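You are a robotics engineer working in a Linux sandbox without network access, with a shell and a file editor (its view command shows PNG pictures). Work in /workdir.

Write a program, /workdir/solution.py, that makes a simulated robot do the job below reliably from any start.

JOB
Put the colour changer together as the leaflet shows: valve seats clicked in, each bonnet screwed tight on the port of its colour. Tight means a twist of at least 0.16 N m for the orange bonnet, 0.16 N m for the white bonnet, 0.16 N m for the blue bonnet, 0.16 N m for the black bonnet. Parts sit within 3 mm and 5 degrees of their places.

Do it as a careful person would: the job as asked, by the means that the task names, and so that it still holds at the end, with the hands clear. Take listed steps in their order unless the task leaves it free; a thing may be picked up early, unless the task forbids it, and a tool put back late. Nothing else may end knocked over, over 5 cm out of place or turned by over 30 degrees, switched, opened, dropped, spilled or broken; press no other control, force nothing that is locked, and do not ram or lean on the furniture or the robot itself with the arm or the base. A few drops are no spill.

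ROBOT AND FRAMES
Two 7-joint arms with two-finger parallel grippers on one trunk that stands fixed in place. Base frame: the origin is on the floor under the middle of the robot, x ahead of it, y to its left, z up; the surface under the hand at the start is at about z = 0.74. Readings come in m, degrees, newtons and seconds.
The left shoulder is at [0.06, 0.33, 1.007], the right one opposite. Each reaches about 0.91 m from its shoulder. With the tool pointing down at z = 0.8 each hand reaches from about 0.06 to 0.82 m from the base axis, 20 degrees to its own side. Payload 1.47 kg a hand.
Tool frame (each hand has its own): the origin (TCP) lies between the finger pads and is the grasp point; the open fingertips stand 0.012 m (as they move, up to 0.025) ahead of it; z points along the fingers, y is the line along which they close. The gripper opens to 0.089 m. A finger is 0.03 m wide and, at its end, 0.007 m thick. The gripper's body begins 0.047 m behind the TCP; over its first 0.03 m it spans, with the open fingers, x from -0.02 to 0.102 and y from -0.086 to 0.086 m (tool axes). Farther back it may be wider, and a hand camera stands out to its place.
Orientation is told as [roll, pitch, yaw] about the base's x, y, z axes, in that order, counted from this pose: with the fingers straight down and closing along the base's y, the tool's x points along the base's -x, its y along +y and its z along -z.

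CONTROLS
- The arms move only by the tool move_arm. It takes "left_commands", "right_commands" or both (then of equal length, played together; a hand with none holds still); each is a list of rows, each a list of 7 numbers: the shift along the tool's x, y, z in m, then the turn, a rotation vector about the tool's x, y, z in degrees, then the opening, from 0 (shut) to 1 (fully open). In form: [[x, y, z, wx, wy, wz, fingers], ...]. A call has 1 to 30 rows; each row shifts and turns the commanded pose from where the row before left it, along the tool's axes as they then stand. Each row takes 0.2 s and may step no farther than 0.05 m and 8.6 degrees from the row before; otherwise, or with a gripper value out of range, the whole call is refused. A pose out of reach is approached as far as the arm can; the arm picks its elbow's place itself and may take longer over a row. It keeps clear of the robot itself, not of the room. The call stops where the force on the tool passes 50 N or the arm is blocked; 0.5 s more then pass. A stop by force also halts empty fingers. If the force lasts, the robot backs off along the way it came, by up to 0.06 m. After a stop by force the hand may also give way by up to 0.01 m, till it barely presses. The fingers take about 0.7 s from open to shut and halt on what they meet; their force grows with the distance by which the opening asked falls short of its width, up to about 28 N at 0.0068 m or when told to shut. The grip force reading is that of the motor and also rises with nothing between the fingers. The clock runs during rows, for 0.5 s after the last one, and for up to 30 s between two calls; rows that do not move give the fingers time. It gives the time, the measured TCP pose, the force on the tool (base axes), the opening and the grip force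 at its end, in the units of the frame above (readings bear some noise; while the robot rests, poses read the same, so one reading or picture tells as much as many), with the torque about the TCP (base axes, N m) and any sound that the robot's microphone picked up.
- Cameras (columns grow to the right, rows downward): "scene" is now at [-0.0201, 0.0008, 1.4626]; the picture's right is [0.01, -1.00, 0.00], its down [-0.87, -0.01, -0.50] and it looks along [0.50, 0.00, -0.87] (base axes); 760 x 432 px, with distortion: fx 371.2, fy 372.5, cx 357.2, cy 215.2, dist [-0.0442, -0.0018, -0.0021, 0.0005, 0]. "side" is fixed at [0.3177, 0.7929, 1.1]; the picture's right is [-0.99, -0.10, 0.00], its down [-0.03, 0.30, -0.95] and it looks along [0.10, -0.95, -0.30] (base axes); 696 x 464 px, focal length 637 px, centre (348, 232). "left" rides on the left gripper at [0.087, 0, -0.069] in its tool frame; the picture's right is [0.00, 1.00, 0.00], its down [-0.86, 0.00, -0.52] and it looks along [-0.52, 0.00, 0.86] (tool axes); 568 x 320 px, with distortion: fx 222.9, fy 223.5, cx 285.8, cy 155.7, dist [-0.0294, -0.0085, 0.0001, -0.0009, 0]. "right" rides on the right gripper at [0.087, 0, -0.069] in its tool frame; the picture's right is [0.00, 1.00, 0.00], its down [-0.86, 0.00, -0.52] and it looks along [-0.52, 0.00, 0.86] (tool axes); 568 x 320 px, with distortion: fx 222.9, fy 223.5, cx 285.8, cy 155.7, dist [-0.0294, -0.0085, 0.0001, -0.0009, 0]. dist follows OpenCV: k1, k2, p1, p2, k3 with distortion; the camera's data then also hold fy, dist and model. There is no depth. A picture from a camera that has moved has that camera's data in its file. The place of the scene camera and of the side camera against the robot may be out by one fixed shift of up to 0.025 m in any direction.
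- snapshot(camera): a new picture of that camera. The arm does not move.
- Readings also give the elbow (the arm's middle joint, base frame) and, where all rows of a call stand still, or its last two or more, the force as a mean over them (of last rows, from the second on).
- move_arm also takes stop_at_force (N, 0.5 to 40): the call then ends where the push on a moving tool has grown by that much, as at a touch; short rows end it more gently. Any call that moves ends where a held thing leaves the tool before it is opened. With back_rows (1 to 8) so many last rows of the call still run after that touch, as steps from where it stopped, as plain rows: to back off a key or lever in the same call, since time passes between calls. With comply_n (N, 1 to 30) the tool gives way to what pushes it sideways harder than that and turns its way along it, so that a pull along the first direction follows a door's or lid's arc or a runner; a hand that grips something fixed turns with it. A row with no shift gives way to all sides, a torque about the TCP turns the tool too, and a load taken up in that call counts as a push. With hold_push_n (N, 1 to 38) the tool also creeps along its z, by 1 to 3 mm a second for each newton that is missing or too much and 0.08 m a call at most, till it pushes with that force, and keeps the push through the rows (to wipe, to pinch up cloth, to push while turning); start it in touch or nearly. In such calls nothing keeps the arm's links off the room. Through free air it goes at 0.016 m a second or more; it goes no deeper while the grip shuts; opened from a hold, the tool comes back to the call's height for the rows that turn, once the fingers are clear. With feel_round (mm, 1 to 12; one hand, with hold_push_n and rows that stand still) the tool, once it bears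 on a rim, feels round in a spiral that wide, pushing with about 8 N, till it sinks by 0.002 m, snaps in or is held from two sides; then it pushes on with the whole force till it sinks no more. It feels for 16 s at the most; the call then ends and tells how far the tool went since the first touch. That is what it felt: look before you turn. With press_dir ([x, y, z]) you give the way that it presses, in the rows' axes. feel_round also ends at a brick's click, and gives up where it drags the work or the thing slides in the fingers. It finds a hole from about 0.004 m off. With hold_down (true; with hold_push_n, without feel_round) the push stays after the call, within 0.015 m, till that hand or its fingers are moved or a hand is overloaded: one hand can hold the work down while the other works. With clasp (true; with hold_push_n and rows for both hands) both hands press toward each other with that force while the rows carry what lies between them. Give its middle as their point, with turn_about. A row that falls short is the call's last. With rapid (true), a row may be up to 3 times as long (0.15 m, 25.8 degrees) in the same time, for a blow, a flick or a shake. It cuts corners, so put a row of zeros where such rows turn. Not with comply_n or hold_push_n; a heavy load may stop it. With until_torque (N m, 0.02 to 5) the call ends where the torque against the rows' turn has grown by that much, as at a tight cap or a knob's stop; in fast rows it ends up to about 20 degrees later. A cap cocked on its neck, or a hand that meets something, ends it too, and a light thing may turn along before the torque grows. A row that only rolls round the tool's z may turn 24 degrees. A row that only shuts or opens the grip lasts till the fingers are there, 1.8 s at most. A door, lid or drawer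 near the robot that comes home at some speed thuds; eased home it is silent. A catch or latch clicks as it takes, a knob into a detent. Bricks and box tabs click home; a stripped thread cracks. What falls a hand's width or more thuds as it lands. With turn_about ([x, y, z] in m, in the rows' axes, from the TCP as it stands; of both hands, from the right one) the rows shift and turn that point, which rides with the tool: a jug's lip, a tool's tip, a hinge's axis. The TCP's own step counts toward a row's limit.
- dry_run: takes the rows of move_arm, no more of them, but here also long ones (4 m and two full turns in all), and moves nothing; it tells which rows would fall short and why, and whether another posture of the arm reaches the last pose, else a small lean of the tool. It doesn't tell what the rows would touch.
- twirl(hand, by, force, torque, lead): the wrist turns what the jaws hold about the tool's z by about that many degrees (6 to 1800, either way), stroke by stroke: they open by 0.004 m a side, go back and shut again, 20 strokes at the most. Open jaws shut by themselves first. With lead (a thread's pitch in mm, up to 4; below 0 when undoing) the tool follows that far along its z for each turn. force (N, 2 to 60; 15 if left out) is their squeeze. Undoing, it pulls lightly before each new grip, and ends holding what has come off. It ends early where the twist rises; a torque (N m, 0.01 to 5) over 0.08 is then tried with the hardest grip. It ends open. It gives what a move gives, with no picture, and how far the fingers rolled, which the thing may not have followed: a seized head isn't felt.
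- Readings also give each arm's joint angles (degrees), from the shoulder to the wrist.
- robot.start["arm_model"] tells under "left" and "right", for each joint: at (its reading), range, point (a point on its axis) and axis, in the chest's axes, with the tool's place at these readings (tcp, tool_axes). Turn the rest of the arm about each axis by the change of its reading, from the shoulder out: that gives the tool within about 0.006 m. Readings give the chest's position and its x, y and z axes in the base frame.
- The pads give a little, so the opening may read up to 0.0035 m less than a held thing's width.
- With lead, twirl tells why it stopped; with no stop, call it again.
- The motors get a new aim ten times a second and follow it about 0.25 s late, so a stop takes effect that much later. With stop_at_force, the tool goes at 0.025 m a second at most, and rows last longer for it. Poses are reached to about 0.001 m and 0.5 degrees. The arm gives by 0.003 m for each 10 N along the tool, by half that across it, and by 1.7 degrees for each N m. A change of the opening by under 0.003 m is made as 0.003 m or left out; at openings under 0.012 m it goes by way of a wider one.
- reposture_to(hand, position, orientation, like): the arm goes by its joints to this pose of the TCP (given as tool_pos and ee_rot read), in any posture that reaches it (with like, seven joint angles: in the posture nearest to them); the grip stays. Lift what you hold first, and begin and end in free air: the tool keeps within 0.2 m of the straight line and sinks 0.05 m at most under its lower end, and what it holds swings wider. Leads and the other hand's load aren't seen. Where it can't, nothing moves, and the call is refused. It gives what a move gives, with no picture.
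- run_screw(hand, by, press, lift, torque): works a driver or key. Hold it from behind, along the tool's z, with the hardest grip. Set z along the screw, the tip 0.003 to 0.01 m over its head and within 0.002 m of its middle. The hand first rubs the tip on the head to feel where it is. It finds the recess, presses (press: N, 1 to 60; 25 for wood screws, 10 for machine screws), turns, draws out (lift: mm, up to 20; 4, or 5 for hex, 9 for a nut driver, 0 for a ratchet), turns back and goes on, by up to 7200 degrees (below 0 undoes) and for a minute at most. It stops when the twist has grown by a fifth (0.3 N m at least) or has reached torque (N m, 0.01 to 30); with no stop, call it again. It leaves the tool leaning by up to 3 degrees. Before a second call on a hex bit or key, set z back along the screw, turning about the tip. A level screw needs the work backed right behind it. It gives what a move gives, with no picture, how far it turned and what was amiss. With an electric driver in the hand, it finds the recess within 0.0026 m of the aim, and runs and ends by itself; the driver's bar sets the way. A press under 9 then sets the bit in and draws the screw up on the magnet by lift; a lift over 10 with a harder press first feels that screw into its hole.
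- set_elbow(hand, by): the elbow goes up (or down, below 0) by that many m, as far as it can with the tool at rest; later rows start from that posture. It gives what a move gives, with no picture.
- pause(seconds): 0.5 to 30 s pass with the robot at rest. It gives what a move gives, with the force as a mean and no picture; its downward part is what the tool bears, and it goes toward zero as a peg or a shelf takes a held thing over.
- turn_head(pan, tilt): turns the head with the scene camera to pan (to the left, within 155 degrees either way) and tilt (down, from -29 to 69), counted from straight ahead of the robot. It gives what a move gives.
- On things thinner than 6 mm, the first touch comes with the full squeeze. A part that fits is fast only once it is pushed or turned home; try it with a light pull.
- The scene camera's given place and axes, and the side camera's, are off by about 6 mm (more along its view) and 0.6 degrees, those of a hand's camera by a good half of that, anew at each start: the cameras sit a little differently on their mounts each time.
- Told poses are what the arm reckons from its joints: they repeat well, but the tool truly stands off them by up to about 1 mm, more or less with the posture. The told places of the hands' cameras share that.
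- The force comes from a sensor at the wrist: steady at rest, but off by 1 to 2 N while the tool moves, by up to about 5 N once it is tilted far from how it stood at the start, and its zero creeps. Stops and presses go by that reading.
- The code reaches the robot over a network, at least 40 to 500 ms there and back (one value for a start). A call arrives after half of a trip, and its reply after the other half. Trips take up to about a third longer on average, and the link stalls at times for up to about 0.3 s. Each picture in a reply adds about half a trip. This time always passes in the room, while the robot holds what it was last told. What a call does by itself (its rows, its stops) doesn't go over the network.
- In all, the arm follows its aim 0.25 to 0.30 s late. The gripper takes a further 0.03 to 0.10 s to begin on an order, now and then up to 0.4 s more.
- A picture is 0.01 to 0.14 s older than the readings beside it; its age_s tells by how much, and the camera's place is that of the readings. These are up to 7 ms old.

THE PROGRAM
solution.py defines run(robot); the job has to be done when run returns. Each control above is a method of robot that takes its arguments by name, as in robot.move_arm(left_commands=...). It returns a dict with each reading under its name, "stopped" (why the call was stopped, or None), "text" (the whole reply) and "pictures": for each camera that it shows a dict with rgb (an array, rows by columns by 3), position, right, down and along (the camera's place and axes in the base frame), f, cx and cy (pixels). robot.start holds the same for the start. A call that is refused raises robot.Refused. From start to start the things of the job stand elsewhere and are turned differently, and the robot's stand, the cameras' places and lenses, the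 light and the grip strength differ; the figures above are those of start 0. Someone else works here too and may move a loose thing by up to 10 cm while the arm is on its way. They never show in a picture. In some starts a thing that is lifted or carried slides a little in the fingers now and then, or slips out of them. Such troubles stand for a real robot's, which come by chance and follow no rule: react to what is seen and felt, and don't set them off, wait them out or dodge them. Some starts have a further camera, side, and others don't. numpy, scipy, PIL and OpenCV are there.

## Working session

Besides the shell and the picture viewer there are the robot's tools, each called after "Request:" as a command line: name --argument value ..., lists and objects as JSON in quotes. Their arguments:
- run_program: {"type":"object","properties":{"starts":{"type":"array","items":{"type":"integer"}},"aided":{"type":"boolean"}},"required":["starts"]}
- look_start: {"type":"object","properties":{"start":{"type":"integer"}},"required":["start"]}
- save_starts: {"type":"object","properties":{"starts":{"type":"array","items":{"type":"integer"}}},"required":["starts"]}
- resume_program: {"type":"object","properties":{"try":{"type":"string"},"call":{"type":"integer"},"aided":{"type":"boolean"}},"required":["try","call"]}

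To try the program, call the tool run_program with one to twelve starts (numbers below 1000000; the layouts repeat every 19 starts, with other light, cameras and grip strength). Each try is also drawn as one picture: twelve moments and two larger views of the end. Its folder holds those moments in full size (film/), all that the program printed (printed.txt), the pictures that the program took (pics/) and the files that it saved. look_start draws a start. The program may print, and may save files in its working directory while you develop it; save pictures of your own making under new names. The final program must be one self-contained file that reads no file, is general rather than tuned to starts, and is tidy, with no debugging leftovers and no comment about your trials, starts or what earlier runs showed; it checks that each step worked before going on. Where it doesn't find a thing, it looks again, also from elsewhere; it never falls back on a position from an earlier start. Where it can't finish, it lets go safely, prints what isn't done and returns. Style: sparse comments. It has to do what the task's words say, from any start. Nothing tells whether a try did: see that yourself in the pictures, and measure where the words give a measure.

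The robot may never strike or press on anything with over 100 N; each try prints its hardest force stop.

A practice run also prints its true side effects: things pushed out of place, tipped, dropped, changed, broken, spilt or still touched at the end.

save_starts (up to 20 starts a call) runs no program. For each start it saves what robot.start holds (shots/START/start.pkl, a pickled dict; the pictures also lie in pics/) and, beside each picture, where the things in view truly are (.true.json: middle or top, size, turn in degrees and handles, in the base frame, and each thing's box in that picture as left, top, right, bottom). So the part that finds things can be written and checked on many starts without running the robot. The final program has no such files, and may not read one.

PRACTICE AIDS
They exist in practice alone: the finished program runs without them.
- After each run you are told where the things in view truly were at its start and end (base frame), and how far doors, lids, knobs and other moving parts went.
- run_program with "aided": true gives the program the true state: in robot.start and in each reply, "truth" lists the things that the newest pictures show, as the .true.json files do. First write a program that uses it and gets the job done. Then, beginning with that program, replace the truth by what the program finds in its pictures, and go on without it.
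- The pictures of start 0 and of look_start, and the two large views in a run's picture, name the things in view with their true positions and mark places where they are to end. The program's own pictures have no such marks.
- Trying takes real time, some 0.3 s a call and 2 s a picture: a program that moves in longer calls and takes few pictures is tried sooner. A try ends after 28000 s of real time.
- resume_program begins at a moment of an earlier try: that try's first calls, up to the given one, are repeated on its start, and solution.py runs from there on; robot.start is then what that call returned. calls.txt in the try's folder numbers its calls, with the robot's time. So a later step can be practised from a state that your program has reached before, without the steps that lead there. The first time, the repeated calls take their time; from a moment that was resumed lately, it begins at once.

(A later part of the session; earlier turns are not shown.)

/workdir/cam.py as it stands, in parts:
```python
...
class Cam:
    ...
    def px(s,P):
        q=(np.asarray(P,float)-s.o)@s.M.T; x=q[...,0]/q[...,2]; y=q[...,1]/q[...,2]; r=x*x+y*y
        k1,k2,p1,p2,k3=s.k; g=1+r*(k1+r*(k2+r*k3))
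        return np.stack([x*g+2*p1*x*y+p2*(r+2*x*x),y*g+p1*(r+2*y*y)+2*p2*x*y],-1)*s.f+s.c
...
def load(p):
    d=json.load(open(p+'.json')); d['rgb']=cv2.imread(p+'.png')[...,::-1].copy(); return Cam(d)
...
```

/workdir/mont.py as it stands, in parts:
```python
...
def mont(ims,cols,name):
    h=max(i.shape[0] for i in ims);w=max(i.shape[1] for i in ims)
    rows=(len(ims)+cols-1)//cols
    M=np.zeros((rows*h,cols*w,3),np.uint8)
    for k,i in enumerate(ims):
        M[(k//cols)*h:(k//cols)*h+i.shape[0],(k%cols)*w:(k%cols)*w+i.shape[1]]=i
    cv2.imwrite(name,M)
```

```bash
cd /workdir; ls; cat lib0.py common.py cam.py kin.py mfind.py mont.py tr.py pl.sh
```

```text
cam.py
col1.py
common.py
kin.py
lib0.py
mfind.py
mont.py
pics
pl.sh
probe.py
runs
shots
solution.py
src
start0
tr.py
v
import numpy as np, cv2, pickle, time
from scipy.spatial.transform import Rotation as Rot
np.set_printoptions(precision=4,suppress=True,linewidth=200)
R0=np.diag([-1.,1,-1])
def rpy(r,p,y): return Rot.from_euler('xyz',[r,p,y],degrees=True).as_matrix()@R0
def angle(A,B): return np.degrees(Rot.from_matrix(A.T@B).magnitude())
class Arm:
    def __init__(s,robot,side):
        s.robot=robot; s.side=side; s.take(robot.start); s.p=s.mp.copy(); s.R=s.mR.copy(); s.g=min(1,s.w/0.089) if robot.start[side+'_finger_force']<10 else 0
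    def take(s,r):
        s.r=r; s.mp=np.array(r[s.side+'_tool_pos']); s.mR=rpy(*r[s.side+'_ee_rot']); s.w=r[s.side+'_gripper_width']; s.F=np.array(r[s.side+'_ft_force']); s.q=np.array(r[s.side+'_joint angles'])
    def rows(s,p,R,g,step=0.04,ang=8,nmin=1):
        rv=Rot.from_matrix(s.R.T@R).as_rotvec(degrees=True)
        n=int(max(nmin,np.ceil(np.linalg.norm(p-s.p)/step),np.ceil(np.linalg.norm(rv)/ang)))
        out=[];Rc=s.R.copy();dR=Rot.from_rotvec(rv/n,degrees=True).as_matrix()
        for i in range(n):
            out.append([*map(float,Rc.T@(p-s.p)/n),*map(float,rv/n),float(g)]);Rc=Rc@dR
        return out
    def log(s,tag=''):
        r=s.r; known=('stopped','text','time_s','chest','head','truth','pictures','arm_model','left_','right_','left joints','right joints')
        print(tag,s.side[0],'t',r['time_s'],'p',s.mp,'err',np.round((s.mp-s.p)*1000,1),'rot',r[s.side+'_ee_rot'],'F',s.F,'T',r[s.side+'_wrist_torque'],'w',s.w,r[s.side+'_finger_force'],'q',s.q.round().astype(int),(r['stopped'] or '').replace('the commanded pose now lies on the row\'s line, as far along as the tool got','').replace('the force on the tool changed by as much as was asked','FORCE'),{k:v for k,v in r.items() if not k.startswith(known)} or '')
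    def sync(s): s.p=s.mp.copy(); s.R=s.mR.copy()
    def raw(s,rows,tag='',**kw):
        r=s.robot.move_arm(**{s.side+'_commands':rows},**kw); s.take(r); s.g=rows[-1][6]; s.sync(); s.log(tag); return r
    def go(s,p=None,R=None,g=None,step=0.04,ang=8,still=0,nmin=1,log=True,tag='',**kw):
        p=s.p if p is None else np.array(p,float); R=s.R if R is None else R; g=s.g if g is None else g
        rows=s.rows(p,R,g,step,ang,nmin)+[[0,0,0,0,0,0,g]]*still
        for i in range(0,len(rows),30):
            r=s.robot.move_arm(**{s.side+'_commands':rows[i:i+30]},**kw); s.take(r)
            if r['stopped']: break
        s.g=g; s.p=p.copy(); s.R=R.copy()
        short=np.linalg.norm(s.mp-p)>0.006 or angle(s.mR,R)>3
        if log or short: s.log(tag)
        if r['stopped'] or short or 'hold_push_n' in kw: s.sync()
        if short and not kw: raise RuntimeError('short')
        return r
    def snap(s,cam=None):
        r=s.robot.snapshot(camera=cam or s.side); return r['pictures'][cam or s.side]
    def up(s,d,g=None):
        n=int(np.ceil(d/0.03)); v=s.mR.T@[0,0,d/n]
        r=s.robot.move_arm(**{s.side+'_commands':[[*map(float,v),0,0,0,s.g if g is None else g]]*n}); s.take(r); s.sync()
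PY={'o':0.053,'w':-0.009,'b':-0.071,'k':-0.133}; PX=0.488
def fine(A,p,tag=''):
    p=np.array(p,float); A.go(p,step=0.02,log=False)
    for i in range(2):
        e=p-A.mp
        if np.abs(e).max()<0.0003: break
        A.go(A.p+e,log=False)
    print(tag,'fine',i,(A.mp-p)*1000,(A.p-p)*1000)
def pick(A,x,y,z,g=0.42):
    A.go([A.p[0],A.p[1],0.9],log=False)
    A.go([x,y,0.9],rpy(0,0,0),g=g,log=False); fine(A,[x,y,z]); A.go(g=0,tag='grip'); A.go([x,y,0.9],step=0.02,log=False)

def tru(robot,name): print(name,[(t['centre'],t['tilt']) for t in robot.snapshot(camera='scene')['truth'] if name in t['name']])
Z=[0,0,0,0,0,0,0]
def frame(z,x):
    z=np.array(z,float);x=np.array(x,float);return np.column_stack([x,np.cross(z,x),z])
def T(robot,name): return [t for t in robot.snapshot(camera='scene')['truth'] if name in t['name']][0]
import numpy as np, cv2, json
class Cam:
    def __init__(s,d):
        s.o=np.array(d['position'],float); M=np.array([d['right'],d['down'],d['along']],float)
        u,_,vt=np.linalg.svd(M); s.M=u@vt
        s.f=np.array([d['f'],d.get('fy',d['f'])]); s.c=np.array([d['cx'],d['cy']]); s.k=np.array(d.get('dist',[0]*5),float); s.rgb=d.get('rgb')
    def px(s,P):
        q=(np.asarray(P,float)-s.o)@s.M.T; x=q[...,0]/q[...,2]; y=q[...,1]/q[...,2]; r=x*x+y*y
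        k1,k2,p1,p2,k3=s.k; g=1+r*(k1+r*(k2+r*k3))
        return np.stack([x*g+2*p1*x*y+p2*(r+2*x*x),y*g+p1*(r+2*y*y)+2*p2*x*y],-1)*s.f+s.c
    def ray(s,uv):
        uv=np.asarray(uv,float); K=np.array([[s.f[0],0,s.c[0]],[0,s.f[1],s.c[1]],[0,0,1]])
        n=cv2.undistortPointsIter(uv.reshape(-1,1,2),K,s.k,None,None,(3,30,1e-9)).reshape(uv.shape)
        return np.concatenate([n,np.ones(n.shape[:-1]+(1,))],-1)@s.M
    def on(s,uv,z):
        d=s.ray(uv); return s.o+d*((z-s.o[2])/d[...,2])[...,None]
    def ortho(s,c,z,half,res):
        hx,hy=half if np.ndim(half) else (half,half)
        X,Y=np.meshgrid(c[0]-np.arange(-hx,hx,res),c[1]-np.arange(-hy,hy,res),indexing='ij')
        uv=s.px(np.stack([X,Y,np.full_like(X,z)],-1)).astype(np.float32)
        return cv2.remap(s.rgb,uv[...,0],uv[...,1],cv2.INTER_CUBIC)
def load(p):
    d=json.load(open(p+'.json')); d['rgb']=cv2.imread(p+'.png')[...,::-1].copy(); return Cam(d)
def tri(cs,uvs):
    A=np.zeros((3,3));b=np.zeros(3)
    for c,uv in zip(cs,uvs):
        d=c.ray(uv);d/=np.linalg.norm(d);Q=np.eye(3)-np.outer(d,d);A+=Q;b+=Q@c.o
    return np.linalg.solve(A,b)
import numpy as np
from scipy.spatial.transform import Rotation as Rot
def turn(axis,a):
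    x,y,z=axis; c,s=np.cos(a),np.sin(a); K=np.array([[0,-z,y],[z,0,-x],[-y,x,0]])
    return np.eye(3)+s*K+(1-c)*K@K
class Kin:
    def __init__(s,m,chest,axes):
        A=np.array(axes,float).T; s.at=np.array(m['at']); s.lim=np.array(m['range'])
        s.pt=np.array(m['point'])@A.T+chest; ax=np.array(m['axis'])@A.T; s.ax=ax/np.linalg.norm(ax,axis=1)[:,None]
        s.tcp=A@m['tcp']+chest; s.Rt=Rot.from_matrix(A@np.array(m['tool_axes']).T).as_matrix()
    def fk(s,q):
        R=np.eye(3);t=np.zeros(3);P=np.empty((7,3));W=np.empty((7,3))
        for i in range(7):
            P[i]=R@s.pt[i]+t; W[i]=R@s.ax[i]; R=R@turn(s.ax[i],np.radians(q[i]-s.at[i])); t=P[i]-R@s.pt[i]
        p=R@s.tcp+t
        return p,R@s.Rt,P,np.vstack([np.cross(W,p-P).T,W.T])
def bench_colour(c):
    X,Y=np.meshgrid(np.arange(.2,.7,.006),np.arange(-.25,.45,.006)); P=np.stack([X,Y,0*X+.74],-1).reshape(-1,3)
    P=P[((P-c.o)@c.M[2])>0.55*np.linalg.norm(P-c.o,axis=1)]
    uv=c.px(P).round().astype(int); ok=(uv>=0).all(1)&(uv[:,0]<c.rgb.shape[1])&(uv[:,1]<c.rgb.shape[0])
    v=cv2.blur(c.rgb,(3,3))[uv[ok,1],uv[ok,0]].astype(float)+1
    gr=np.log(v[:,1])-0.5*np.log(v[:,0]*v[:,2])
    v=v[(gr>0.05)&(gr<0.2)&(v[:,1]>60)&(abs(np.log(v[:,0]/v[:,2])+0.1)<0.22)]
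    return np.median(v,0)
def find_manifold(c):
    res=0.002; o=(c.ortho((0.55,0.02),0.788,(0.3,0.45),res).astype(np.float32)+4)/bench_colour(c).astype(np.float32)
    L=np.log(o); r,g,b=L[...,0],L[...,1],L[...,2]
    maps=[np.clip((r-g)/0.5,0,1),np.clip((g+0.1)/0.35,0,1)*(abs(r-b)<0.3),np.clip((b-r)/0.6,0,1),np.clip(-g/0.6,0,1)*(abs(r-b)<0.4)]
    yy,xx=np.mgrid[-13:14,-13:14]*res; d=np.hypot(xx,yy); ring=((d>0.015)&(d<0.023)).astype(np.float32); core=(d<0.009).astype(np.float32)
    k=[ring/ring.sum()-w*core/core.sum() for w in (0.7,0.3,0.7,0)]
    maps=[cv2.filter2D(m.astype(np.float32),-1,q) for m,q in zip(maps,k)]
    best=(-9,)
    for a in np.radians(np.arange(-60,60,1.5)):
        S=0
        for m,s,w in zip(maps,(0.093,0.031,-0.031,-0.093),(1,.5,1,.5)):
            S=S+w*cv2.warpAffine(m,np.array([[1,0,s*np.cos(a)/res],[0,1,-s*np.sin(a)/res]]),m.shape[::-1])
        i,j=np.unravel_index(S.argmax(),S.shape)
        if S[i,j]>best[0]: best=(S[i,j],0.85-i*res,0.47-j*res,a)
    return best
import cv2,numpy as np,sys
def mont(ims,cols,name):
    h=max(i.shape[0] for i in ims);w=max(i.shape[1] for i in ims)
    rows=(len(ims)+cols-1)//cols
    M=np.zeros((rows*h,cols*w,3),np.uint8)
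    for k,i in enumerate(ims):
        M[(k//cols)*h:(k//cols)*h+i.shape[0],(k%cols)*w:(k%cols)*w+i.shape[1]]=i
    cv2.imwrite(name,M)
import json,glob,pickle,numpy as np
def truth(s):
    out=[]
    for f in sorted(glob.glob(f'/workdir/shots/{s}/pics/*.true.json')):
        for t in json.load(open(f))['things']:
            if not any(o['name']==t['name'] and o['centre']==t['centre'] for o in out): out.append(t)
    return out
def start(s): return pickle.load(open(f'/workdir/shots/{s}/start.pkl','rb'))
#!/bin/bash
d=${1:-$(ls -d /workdir/runs/* | tail -1)}; echo $d; grep -v fine $d/printed.txt | sed 's/ q \[[^]]*\]//; s/; the commanded pose is now the measured one//; s/stopped in row \([0-9]*\) ([a-z]* hand)/STOP\1/; s/the [a-z]* tool went since the first touch/went/' | cut -c1-${2:-420}
```

```bash
cd /workdir; cat solution.py; ls runs shots shots/0 shots/0/pics v | head -150
```

```text
import numpy as np, cv2, pickle, time
from scipy.spatial.transform import Rotation as Rot
np.set_printoptions(precision=4,suppress=True,linewidth=200)
R0=np.diag([-1.,1,-1])
def rpy(r,p,y): return Rot.from_euler('xyz',[r,p,y],degrees=True).as_matrix()@R0
def angle(A,B): return np.degrees(Rot.from_matrix(A.T@B).magnitude())
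class Arm:
    def __init__(s,robot,side):
        s.robot=robot; s.side=side; s.take(robot.start); s.p=s.mp.copy(); s.R=s.mR.copy(); s.g=min(1,s.w/0.089) if robot.start[side+'_finger_force']<10 else 0
    def take(s,r):
        s.r=r; s.mp=np.array(r[s.side+'_tool_pos']); s.mR=rpy(*r[s.side+'_ee_rot']); s.w=r[s.side+'_gripper_width']; s.F=np.array(r[s.side+'_ft_force']); s.q=np.array(r[s.side+'_joint angles'])
    def rows(s,p,R,g,step=0.04,ang=8,nmin=1):
        rv=Rot.from_matrix(s.R.T@R).as_rotvec(degrees=True)
        n=int(max(nmin,np.ceil(np.linalg.norm(p-s.p)/step),np.ceil(np.linalg.norm(rv)/ang)))
        out=[];Rc=s.R.copy();dR=Rot.from_rotvec(rv/n,degrees=True).as_matrix()
        for i in range(n):
            out.append([*map(float,Rc.T@(p-s.p)/n),*map(float,rv/n),float(g)]);Rc=Rc@dR
        return out
    def log(s,tag=''):
        r=s.r; known=('stopped','text','time_s','chest','head','truth','pictures','arm_model','left_','right_','left joints','right joints')
        print(tag,s.side[0],'t',r['time_s'],'p',s.mp,'err',np.round((s.mp-s.p)*1000,1),'rot',r[s.side+'_ee_rot'],'F',s.F,'T',r[s.side+'_wrist_torque'],'w',s.w,r[s.side+'_finger_force'],'q',s.q.round().astype(int),(r['stopped'] or '').replace('the commanded pose now lies on the row\'s line, as far along as the tool got','').replace('the force on the tool changed by as much as was asked','FORCE'),{k:v for k,v in r.items() if not k.startswith(known)} or '')
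    def sync(s): s.p=s.mp.copy(); s.R=s.mR.copy()
    def raw(s,rows,tag='',**kw):
        r=s.robot.move_arm(**{s.side+'_commands':rows},**kw); s.take(r); s.g=rows[-1][6]; s.sync(); s.log(tag); return r
    def go(s,p=None,R=None,g=None,step=0.04,ang=8,still=0,nmin=1,log=True,tag='',**kw):
        p=s.p if p is None else np.array(p,float); R=s.R if R is None else R; g=s.g if g is None else g
        rows=s.rows(p,R,g,step,ang,nmin)+[[0,0,0,0,0,0,g]]*still
        for i in range(0,len(rows),30):
            r=s.robot.move_arm(**{s.side+'_commands':rows[i:i+30]},**kw); s.take(r)
            if r['stopped']: break
        s.g=g; s.p=p.copy(); s.R=R.copy()
        short=np.linalg.norm(s.mp-p)>0.006 or angle(s.mR,R)>3
        if log or short: s.log(tag)
        if r['stopped'] or short or 'hold_push_n' in kw: s.sync()
        if short and not kw: raise RuntimeError('short')
        return r
    def snap(s,cam=None):
        r=s.robot.snapshot(camera=cam or s.side); return r['pictures'][cam or s.side]
    def up(s,d,g=None):
        n=int(np.ceil(d/0.03)); v=s.mR.T@[0,0,d/n]
        r=s.robot.move_arm(**{s.side+'_commands':[[*map(float,v),0,0,0,s.g if g is None else g]]*n}); s.take(r); s.sync()
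import numpy as np
from scipy.spatial.transform import Rotation as Rot
def turn(axis,a):
    x,y,z=axis; c,s=np.cos(a),np.sin(a); K=np.array([[0,-z,y],[z,0,-x],[-y,x,0]])
    return np.eye(3)+s*K+(1-c)*K@K
class Kin:
    def __init__(s,m,chest,axes):
        A=np.array(axes,float).T; s.at=np.array(m['at']); s.lim=np.array(m['range'])
        s.pt=np.array(m['point'])@A.T+chest; ax=np.array(m['axis'])@A.T; s.ax=ax/np.linalg.norm(ax,axis=1)[:,None]
        s.tcp=A@m['tcp']+chest; s.Rt=Rot.from_matrix(A@np.array(m['tool_axes']).T).as_matrix()
    def fk(s,q):
        R=np.eye(3);t=np.zeros(3);P=np.empty((7,3));W=np.empty((7,3))
        for i in range(7):
            P[i]=R@s.pt[i]+t; W[i]=R@s.ax[i]; R=R@turn(s.ax[i],np.radians(q[i]-s.at[i])); t=P[i]-R@s.pt[i]
        p=R@s.tcp+t
        return p,R@s.Rt,P,np.vstack([np.cross(W,p-P).T,W.T])
def run(robot):
    L=Arm(robot,'left'); q=dict(log=False); D=[]
    R=Arm(robot,'right'); R.go([0.36,-0.42,1.0],rpy(0,0,-45),**q)
    def rep(p,r,like):
        t=L.r['time_s']; res=robot.reposture_to(hand='left',position=p,orientation=r,like=like); L.take(res); L.sync(); print(round(res['time_s']-t,1),L.mp,res['left_ee_rot'],L.q,{k:v for k,v in res.items() if 'left_' not in k and 'right_' not in k and k not in('text','truth','chest axes','chest position','head pan, tilt','pictures','time_s')})
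    K=Kin(robot.start['arm_model']['left'],np.array(robot.start['chest position']),robot.start['chest axes'])
    def ik(p,Rm,q0):
        qq=np.array(q0,float)
        for i in range(60):
            a,b,_,J=K.fk(qq); e=np.r_[p-a,Rot.from_matrix(Rm@b.T).as_rotvec()]; Jp=np.linalg.pinv(J)
            qq+=np.clip(np.degrees(Jp@e)+(np.eye(7)-Jp@J)@np.array([0,0,-qq[2],0,0,0,0])*0.5,-10,10)
        return qq
    rng=np.random.default_rng(0)
    for k in range(9):
        p=[round(rng.uniform(.3,.5),3),round(rng.uniform(0,.3),3),0.95]; r=[0,0,float(round(rng.uniform(20,200)))]
        like=ik(np.array(p),rpy(*r),[30,0,0,120,0,60,r[2]-150]); print('like',like.round(1),end=' '); rep(p,r,[float(v) for v in like])
        p2=np.array([rng.uniform(.3,.5),rng.uniform(0,.3),0.93]); R2=rpy(0,0,r[2]+rng.uniform(-40,60))@Rot.from_euler('y',[0,0,0,45,-45,45,-45,70,70][k],degrees=True).as_matrix()
        rows=L.rows(p2,R2,1)
        if k in(0,8): print(robot.dry_run(left_commands=rows)['text'][:400])
        tr=[(L.mp,L.mR,L.q)]
        for i in range(0,len(rows),3):
            res=robot.move_arm(left_commands=rows[i:i+3]); L.take(res); tr.append((L.mp,L.mR,L.q))
        D.append(tr); L.sync()
    d=robot.dry_run(left_commands=[[0,0,0.6,0,0,0,1],[0,0,0,0,0,300,1]]); print({k:v for k,v in d.items() if k not in('truth','text')})
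    pickle.dump((D,robot.start['arm_model'],robot.start['chest position'],robot.start['chest axes']),open('ik.pkl','wb'))
runs:
002_start4
003_start0
004_start0
005_start0
006_start0
007_start0
008_start0
009_start0
010_start0
011_start0
012_start0
013_start0
014_start1
014_start2
014_start3
014_start4
014_start5
014_start6
014_start7
014_start8
015_start4

shots:
0
1
10
11
12
13
14
15
16
17
18
2
3
4
5
6
7
8
9

shots/0:
pics
start.pkl

shots/0/pics:
000_left.json
000_left.png
000_left.true.json
000_right.json
000_right.png
000_right.true.json
000_scene.json
000_scene.png
000_scene.true.json
000_side.json
000_side.png
000_side.true.json

v:
a.png
b.png
m0.png
m1.png
```

```bash
cd /workdir; python3 -c "
import cv2
from mont import mont
ims=[cv2.imread(f'shots/{s}/pics/000_scene.png') for s in (0,1,6,7)]
mont(ims,2,'v/a.png')
import pickle
for s in (1,6):
    D=pickle.load(open(f'runs/014_start{s}/data.pkl','rb'))
    print([(i,d['cam'],d['tag']) for i,d in enumerate(D)])
D=pickle.load(open(f'runs/014_start1/data.pkl','rb'))
mont([D[i]['pic']['rgb'][::-1,::-1,::-1] for i in (1,2,3,4,5,6,7,8,13,14,15,16)],3,'v/b.png')
print({k:v for k,v in D[1]['pic'].items() if k!='rgb'})
print(D[1]['truth'][:3])
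"; cat shots/0/pics/000_scene.true.json | head -c 3000
```

```text
[(0, 'scene', 'scene'), (1, 'left', 'survey'), (2, 'left', 'survey'), (3, 'left', 'cal'), (4, 'left', 'cal'), (5, 'left', 'cal'), (6, 'left', 'cal'), (7, 'right', 'survey'), (8, 'right', 'survey'), (9, 'right', 'cal'), (10, 'right', 'cal'), (11, 'right', 'cal'), (12, 'right', 'cal'), (13, 'left', 'pre'), (14, 'left', 'held'), (15, 'left', 'pre'), (16, 'left', 'held'), (17, 'left', 'pre'), (18, 'left', 'held'), (19, 'right', 'pre'), (20, 'right', 'held'), (21, 'left', 'pre')]
[(0, 'scene', 'scene'), (1, 'left', 'survey'), (2, 'left', 'survey'), (3, 'left', 'cal'), (4, 'left', 'cal'), (5, 'left', 'cal'), (6, 'left', 'cal'), (7, 'right', 'survey'), (8, 'right', 'survey'), (9, 'right', 'cal'), (10, 'right', 'cal'), (11, 'right', 'cal'), (12, 'right', 'cal'), (13, 'left', 'pre'), (14, 'left', 'held'), (15, 'right', 'pre'), (16, 'right', 'held'), (17, 'right', 'pre'), (18, 'right', 'held'), (19, 'right', 'pre'), (20, 'right', 'held'), (21, 'left', 'pre')]
{'position': array([0.2128, 0.2155, 1.0494]), 'right': array([-4.e-04,  1.e+00,  9.e-04]), 'down': array([ 8.555e-01, -2.000e-04,  5.178e-01]), 'along': array([ 0.5178,  0.0011, -0.8555]), 'f': 222.9, 'cx': 285.8, 'cy': 155.7, 'fy': 223.5, 'dist': array([-0.0294, -0.0085,  0.0001, -0.0009,  0.    ]), 'model': 'radial', 'age_s': 0.02}
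[{'name': 'piston needle', 'centre': [0.488, 0.06, 0.772], 'size': [0.023, 0.023, 0.04], 'yaw': 94.0, 'tilt': 0, 'foot_top_z': [0.752, 0.792]}, {'name': 'valve spring', 'centre': [0.44, 0.057, 0.76], 'size': [0.015, 0.015, 0.02], 'yaw': 94.0, 'tilt': 0, 'foot_top_z': [0.75, 0.77]}, {'name': 'piston needle', 'centre': [0.492, 0.01, 0.772], 'size': [0.023, 0.023, 0.04], 'yaw': 94.0, 'tilt': 0, 'foot_top_z': [0.752, 0.792]}]
{"time_s": 0.0, "things": [{"name": "piston needle", "centre": [0.337, -0.147, 0.772], "size": [0.023, 0.023, 0.04], "yaw": 93.0, "tilt": 0, "foot_top_z": [0.752, 0.792], "box": [427, 229, 440, 241]}, {"name": "valve spring", "centre": [0.289, -0.15, 0.76], "size": [0.015, 0.015, 0.02], "yaw": 93.0, "tilt": 0, "foot_top_z": [0.75, 0.77], "box": [430, 255, 439, 266]}, {"name": "piston needle", "centre": [0.34, -0.197, 0.772], "size": [0.023, 0.023, 0.04], "yaw": 93.0, "tilt": 0, "foot_top_z": [0.752, 0.792], "box": [451, 228, 464, 240]}, {"name": "valve spring", "centre": [0.292, -0.2, 0.76], "size": [0.015, 0.015, 0.02], "yaw": 93.0, "tilt": 0, "foot_top_z": [0.75, 0.77], "box": [454, 254, 464, 265]}, {"name": "piston needle", "centre": [0.343, -0.247, 0.772], "size": [0.023, 0.023, 0.04], "yaw": 93.0, "tilt": 0, "foot_top_z": [0.752, 0.792], "box": [475, 227, 488, 239]}, {"name": "valve spring", "centre": [0.295, -0.25, 0.76], "size": [0.015, 0.015, 0.02], "yaw": 93.0, "tilt": 0, "foot_top_z": [0.75, 0.77], "box": [478, 253, 488, 264]}, {"name": "paint strainer", "centre": [0.397, 0.131, 0.766], "size": [0.018, 0.018, 0.052], "yaw": -70.0, "tilt": 0, "foot_top_z": [0.74, 0.792], "box": [296, 202, 308, 221]}, {"name": "valve seat", "centre": [0.404, 0.202, 0.752], "size": [0.023, 0.023, 0.024], "yaw": -167.0, "tilt": 0, "foot_top_z": [0.74, 0.764], "box":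 [265, 204, 276, 217]}, {"name": "valve seat", "centre": [0.242, 0.059, 0.752], "size": [0.023, 0.023, 0.024], "yaw": 172.0, "tilt": 0, "foot_top_z": [0.74, 0.764], "box": [325, 275, 337, 288]}, {"name": "valve seat", "centre": [0.409, -0.185, 0.752], "size": [0.023, 0.023, 0.024], "yaw": 56.0, "tilt": 0, "foot_top_z": [0.74, 0.764], "box": [440, 205, 452, 218]}, {"name": "orange bonnet", "centre": [0.324, 0.075, 0.757], "size": [0.035, 0.035, 0.059], "yaw": -6.0, "tilt": 90, "foot_top_z": [0.74, 0.775], "box": [315, 227, 337, 260]}, {"name": "white bonnet", "centre": [0.295, -0.062, 0.757], "size": [0.035, 0.035, 0.059], "yaw": 157.0, "tilt": 90, "foot_top_z": [0.74, 0.775], "box": [379, 241, 405, 275]}, {"name": "blue bonnet", "centre": [0.45, 0.259, 0.757], "size": [0.035, 0.035, 0.059], "yaw": -91.0, "tilt": 90, "foot_top_z": [0.74, 0.775], "box": [233, 184, 264, 200]}, {"name": "black bonnet", "centre": [0.385, -0.022, 0.757], "size": [0.035, 0.035, 0.059], "yaw": 29.0, "tilt": 90, "foot_top_z": [0.74, 0.775], "box": [358, 204, 385, 235]}, {"name": "needle stand", "centre": [0.316, -0.198, 0.757], "size": [0.15, 0.09, 0.034], "yaw": -87.0, "tilt": 0, "foot_top_z": [0.74, 0.774], "box": [417, 231, 495, 274]}, {"name": "leaflet", "centre": [0.711, 0.017, 0.873], "size": [0.42, 0.193, 0.265], "yaw": -103.0, "tilt": 0, "foot_top_z": [0.74, 1.005], "box": [269, -6, 463, 156]}]}
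```

View /workdir/v/a.png

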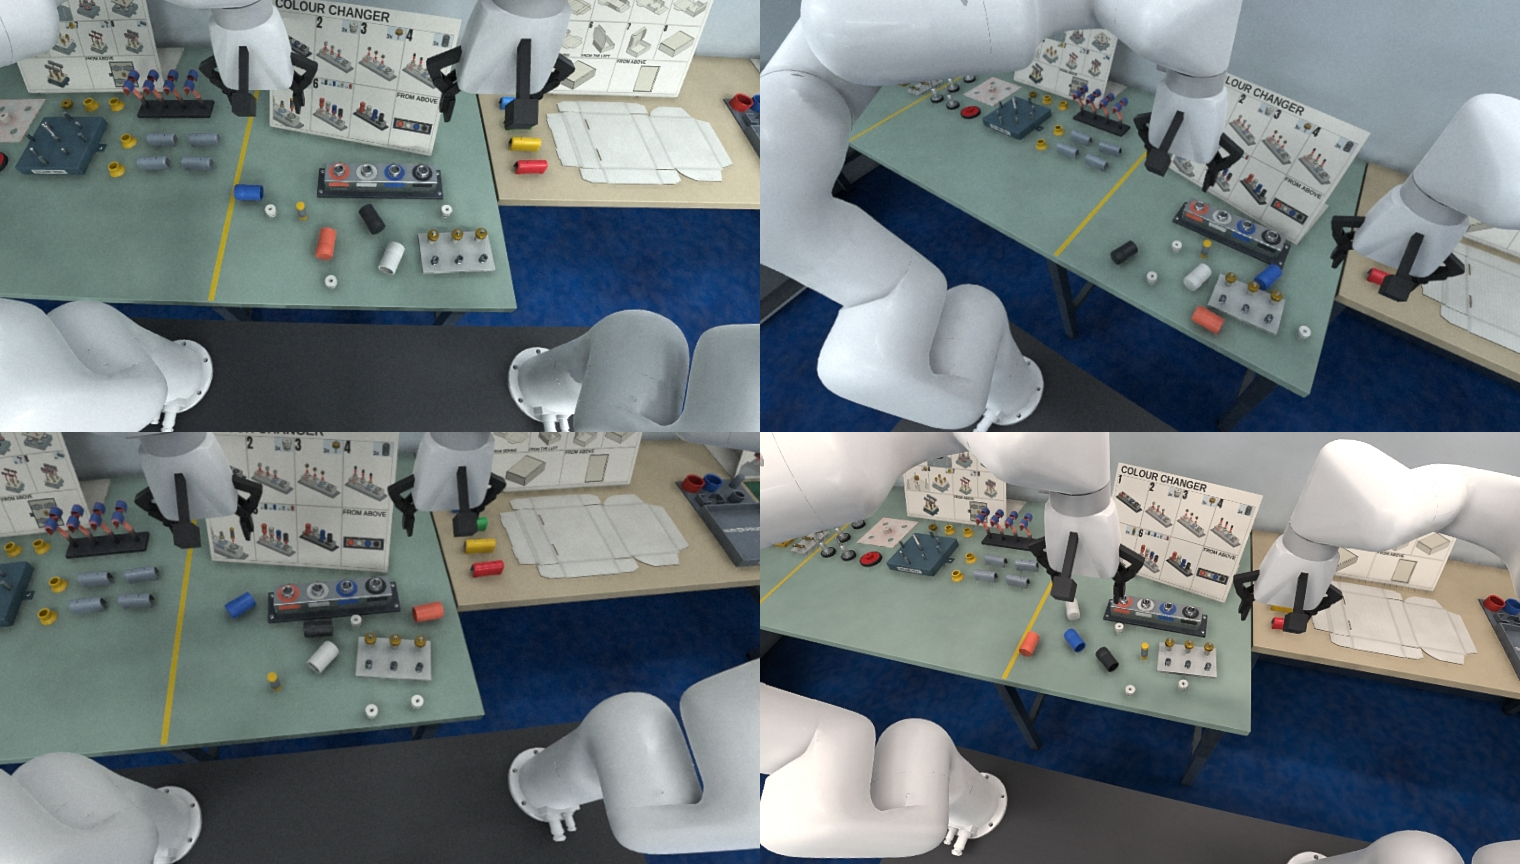

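View /workdir/v/b.png

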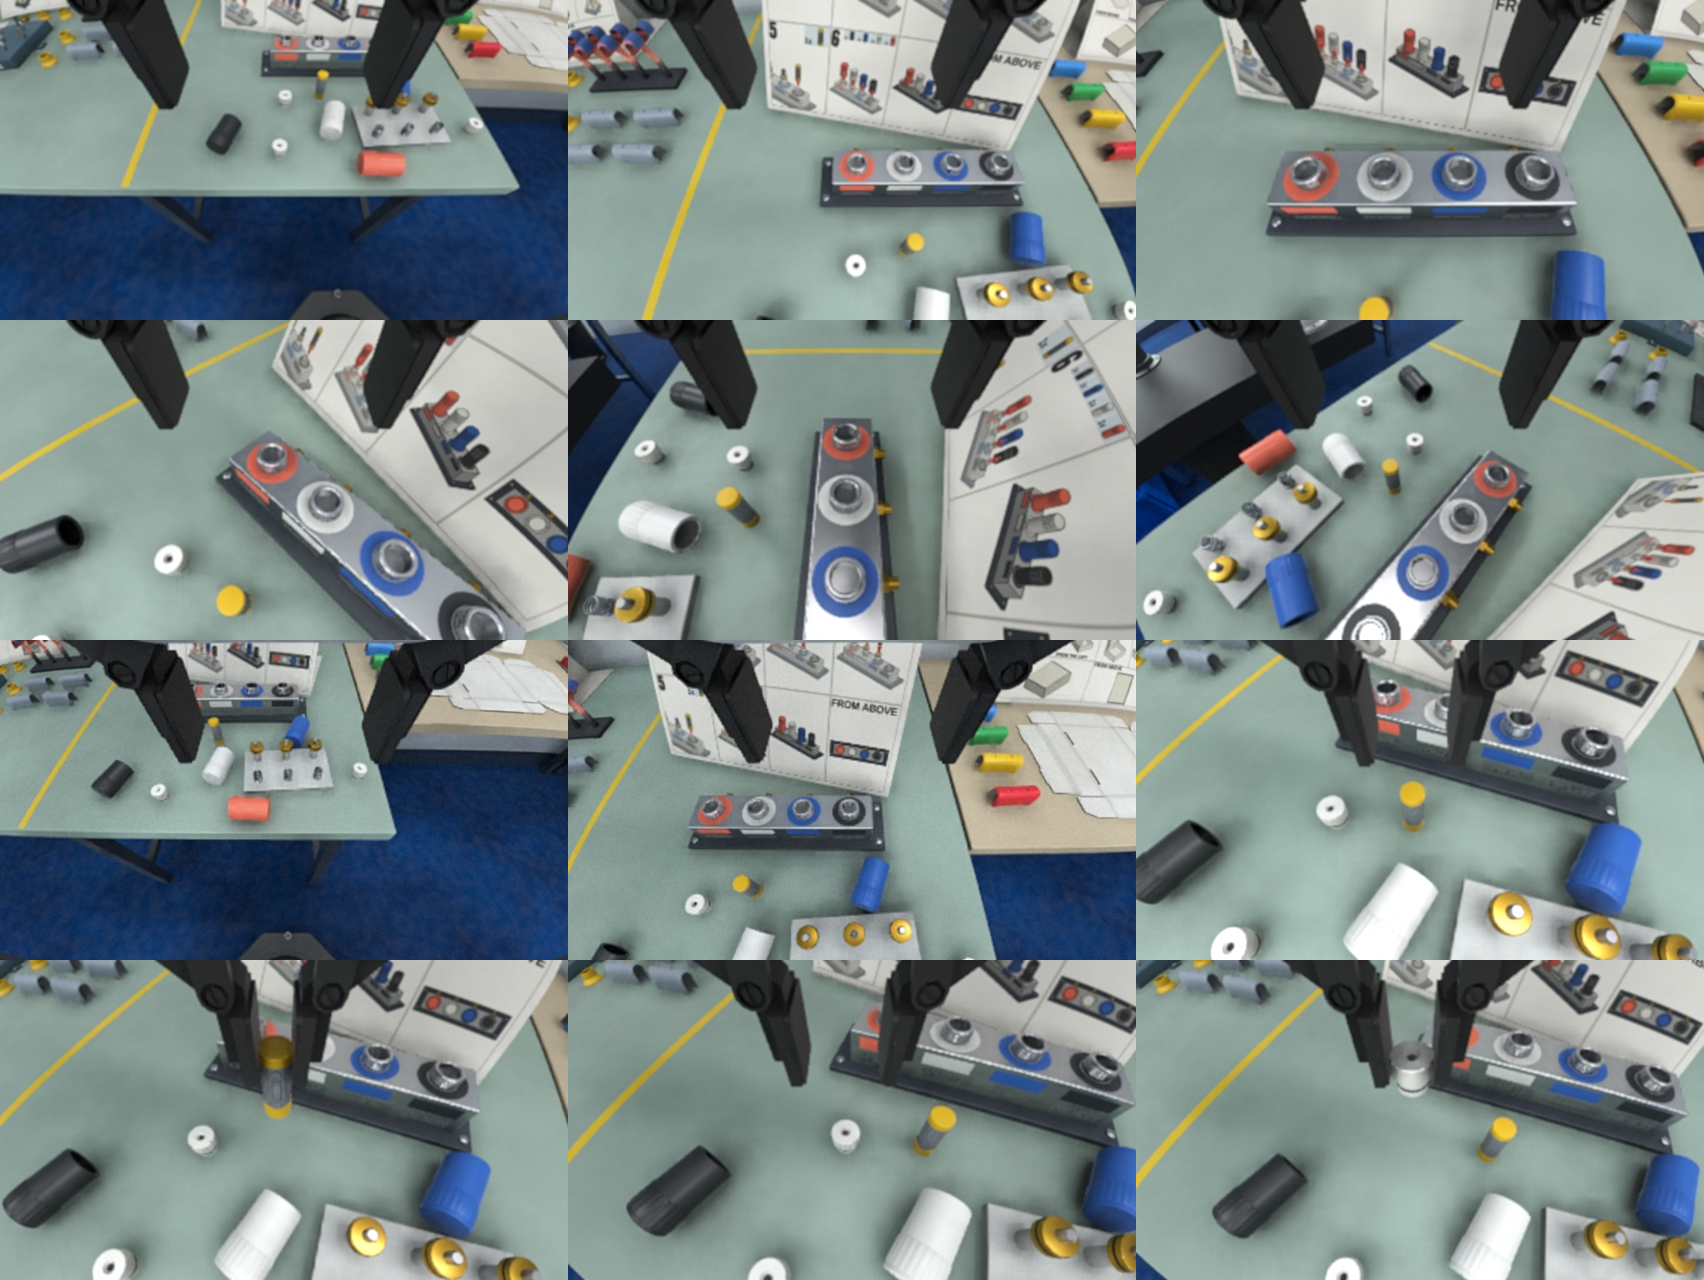

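```bash
cd /workdir; cat > v/z.py <<'E'
import cv2,pickle,numpy as np,sys
sys.path.insert(0,'/workdir')
from mont import mont
from cam import Cam
best={}
for s in (1,2,3,4,5,6,7,8):
    try: D=pickle.load(open(f'runs/014_start{s}/data.pkl','rb'))
    except Exception as e: continue
    for i,d in enumerate(D):
        if d['cam']=='scene': continue
        c=Cam(d['pic'])
        for t in d['truth']:
            P=np.array(t['centre']); uv=c.px(P); dep=(P-c.o)@c.M[2]
            if dep>0 and 40<uv[0]<528 and 35<uv[1]<290:
                best.setdefault(t['name'],[]).append((dep,s,i,uv,d['pic']['rgb'],t))
ims=[]
for n in ('valve seat','piston needle','valve spring','paint strainer','white bonnet','black bonnet'):
    L=sorted(best[n],key=lambda a:a[0])
    for dep,s,i,uv,rgb,t in [L[k] for k in (0,1,2,4,7,11)]:
        h=(0.045 if 'bonnet' in n else 0.034 if 'strain' in n else 0.026)*223/dep
        k=128/h
        im=cv2.warpAffine(rgb[...,::-1],np.array([[-k,0,128+k*uv[0]],[0,-k,128+k*uv[1]]]),(256,256),flags=cv2.INTER_CUBIC)
        cv2.putText(im,f'{s}/{i} {dep:.2f} t{t["tilt"]}',(2,12),0,.45,(0,0,255)); ims.append(im)
mont(ims,6,'v/a.png')
E
python3 v/z.py
```

```text
(no output)
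```

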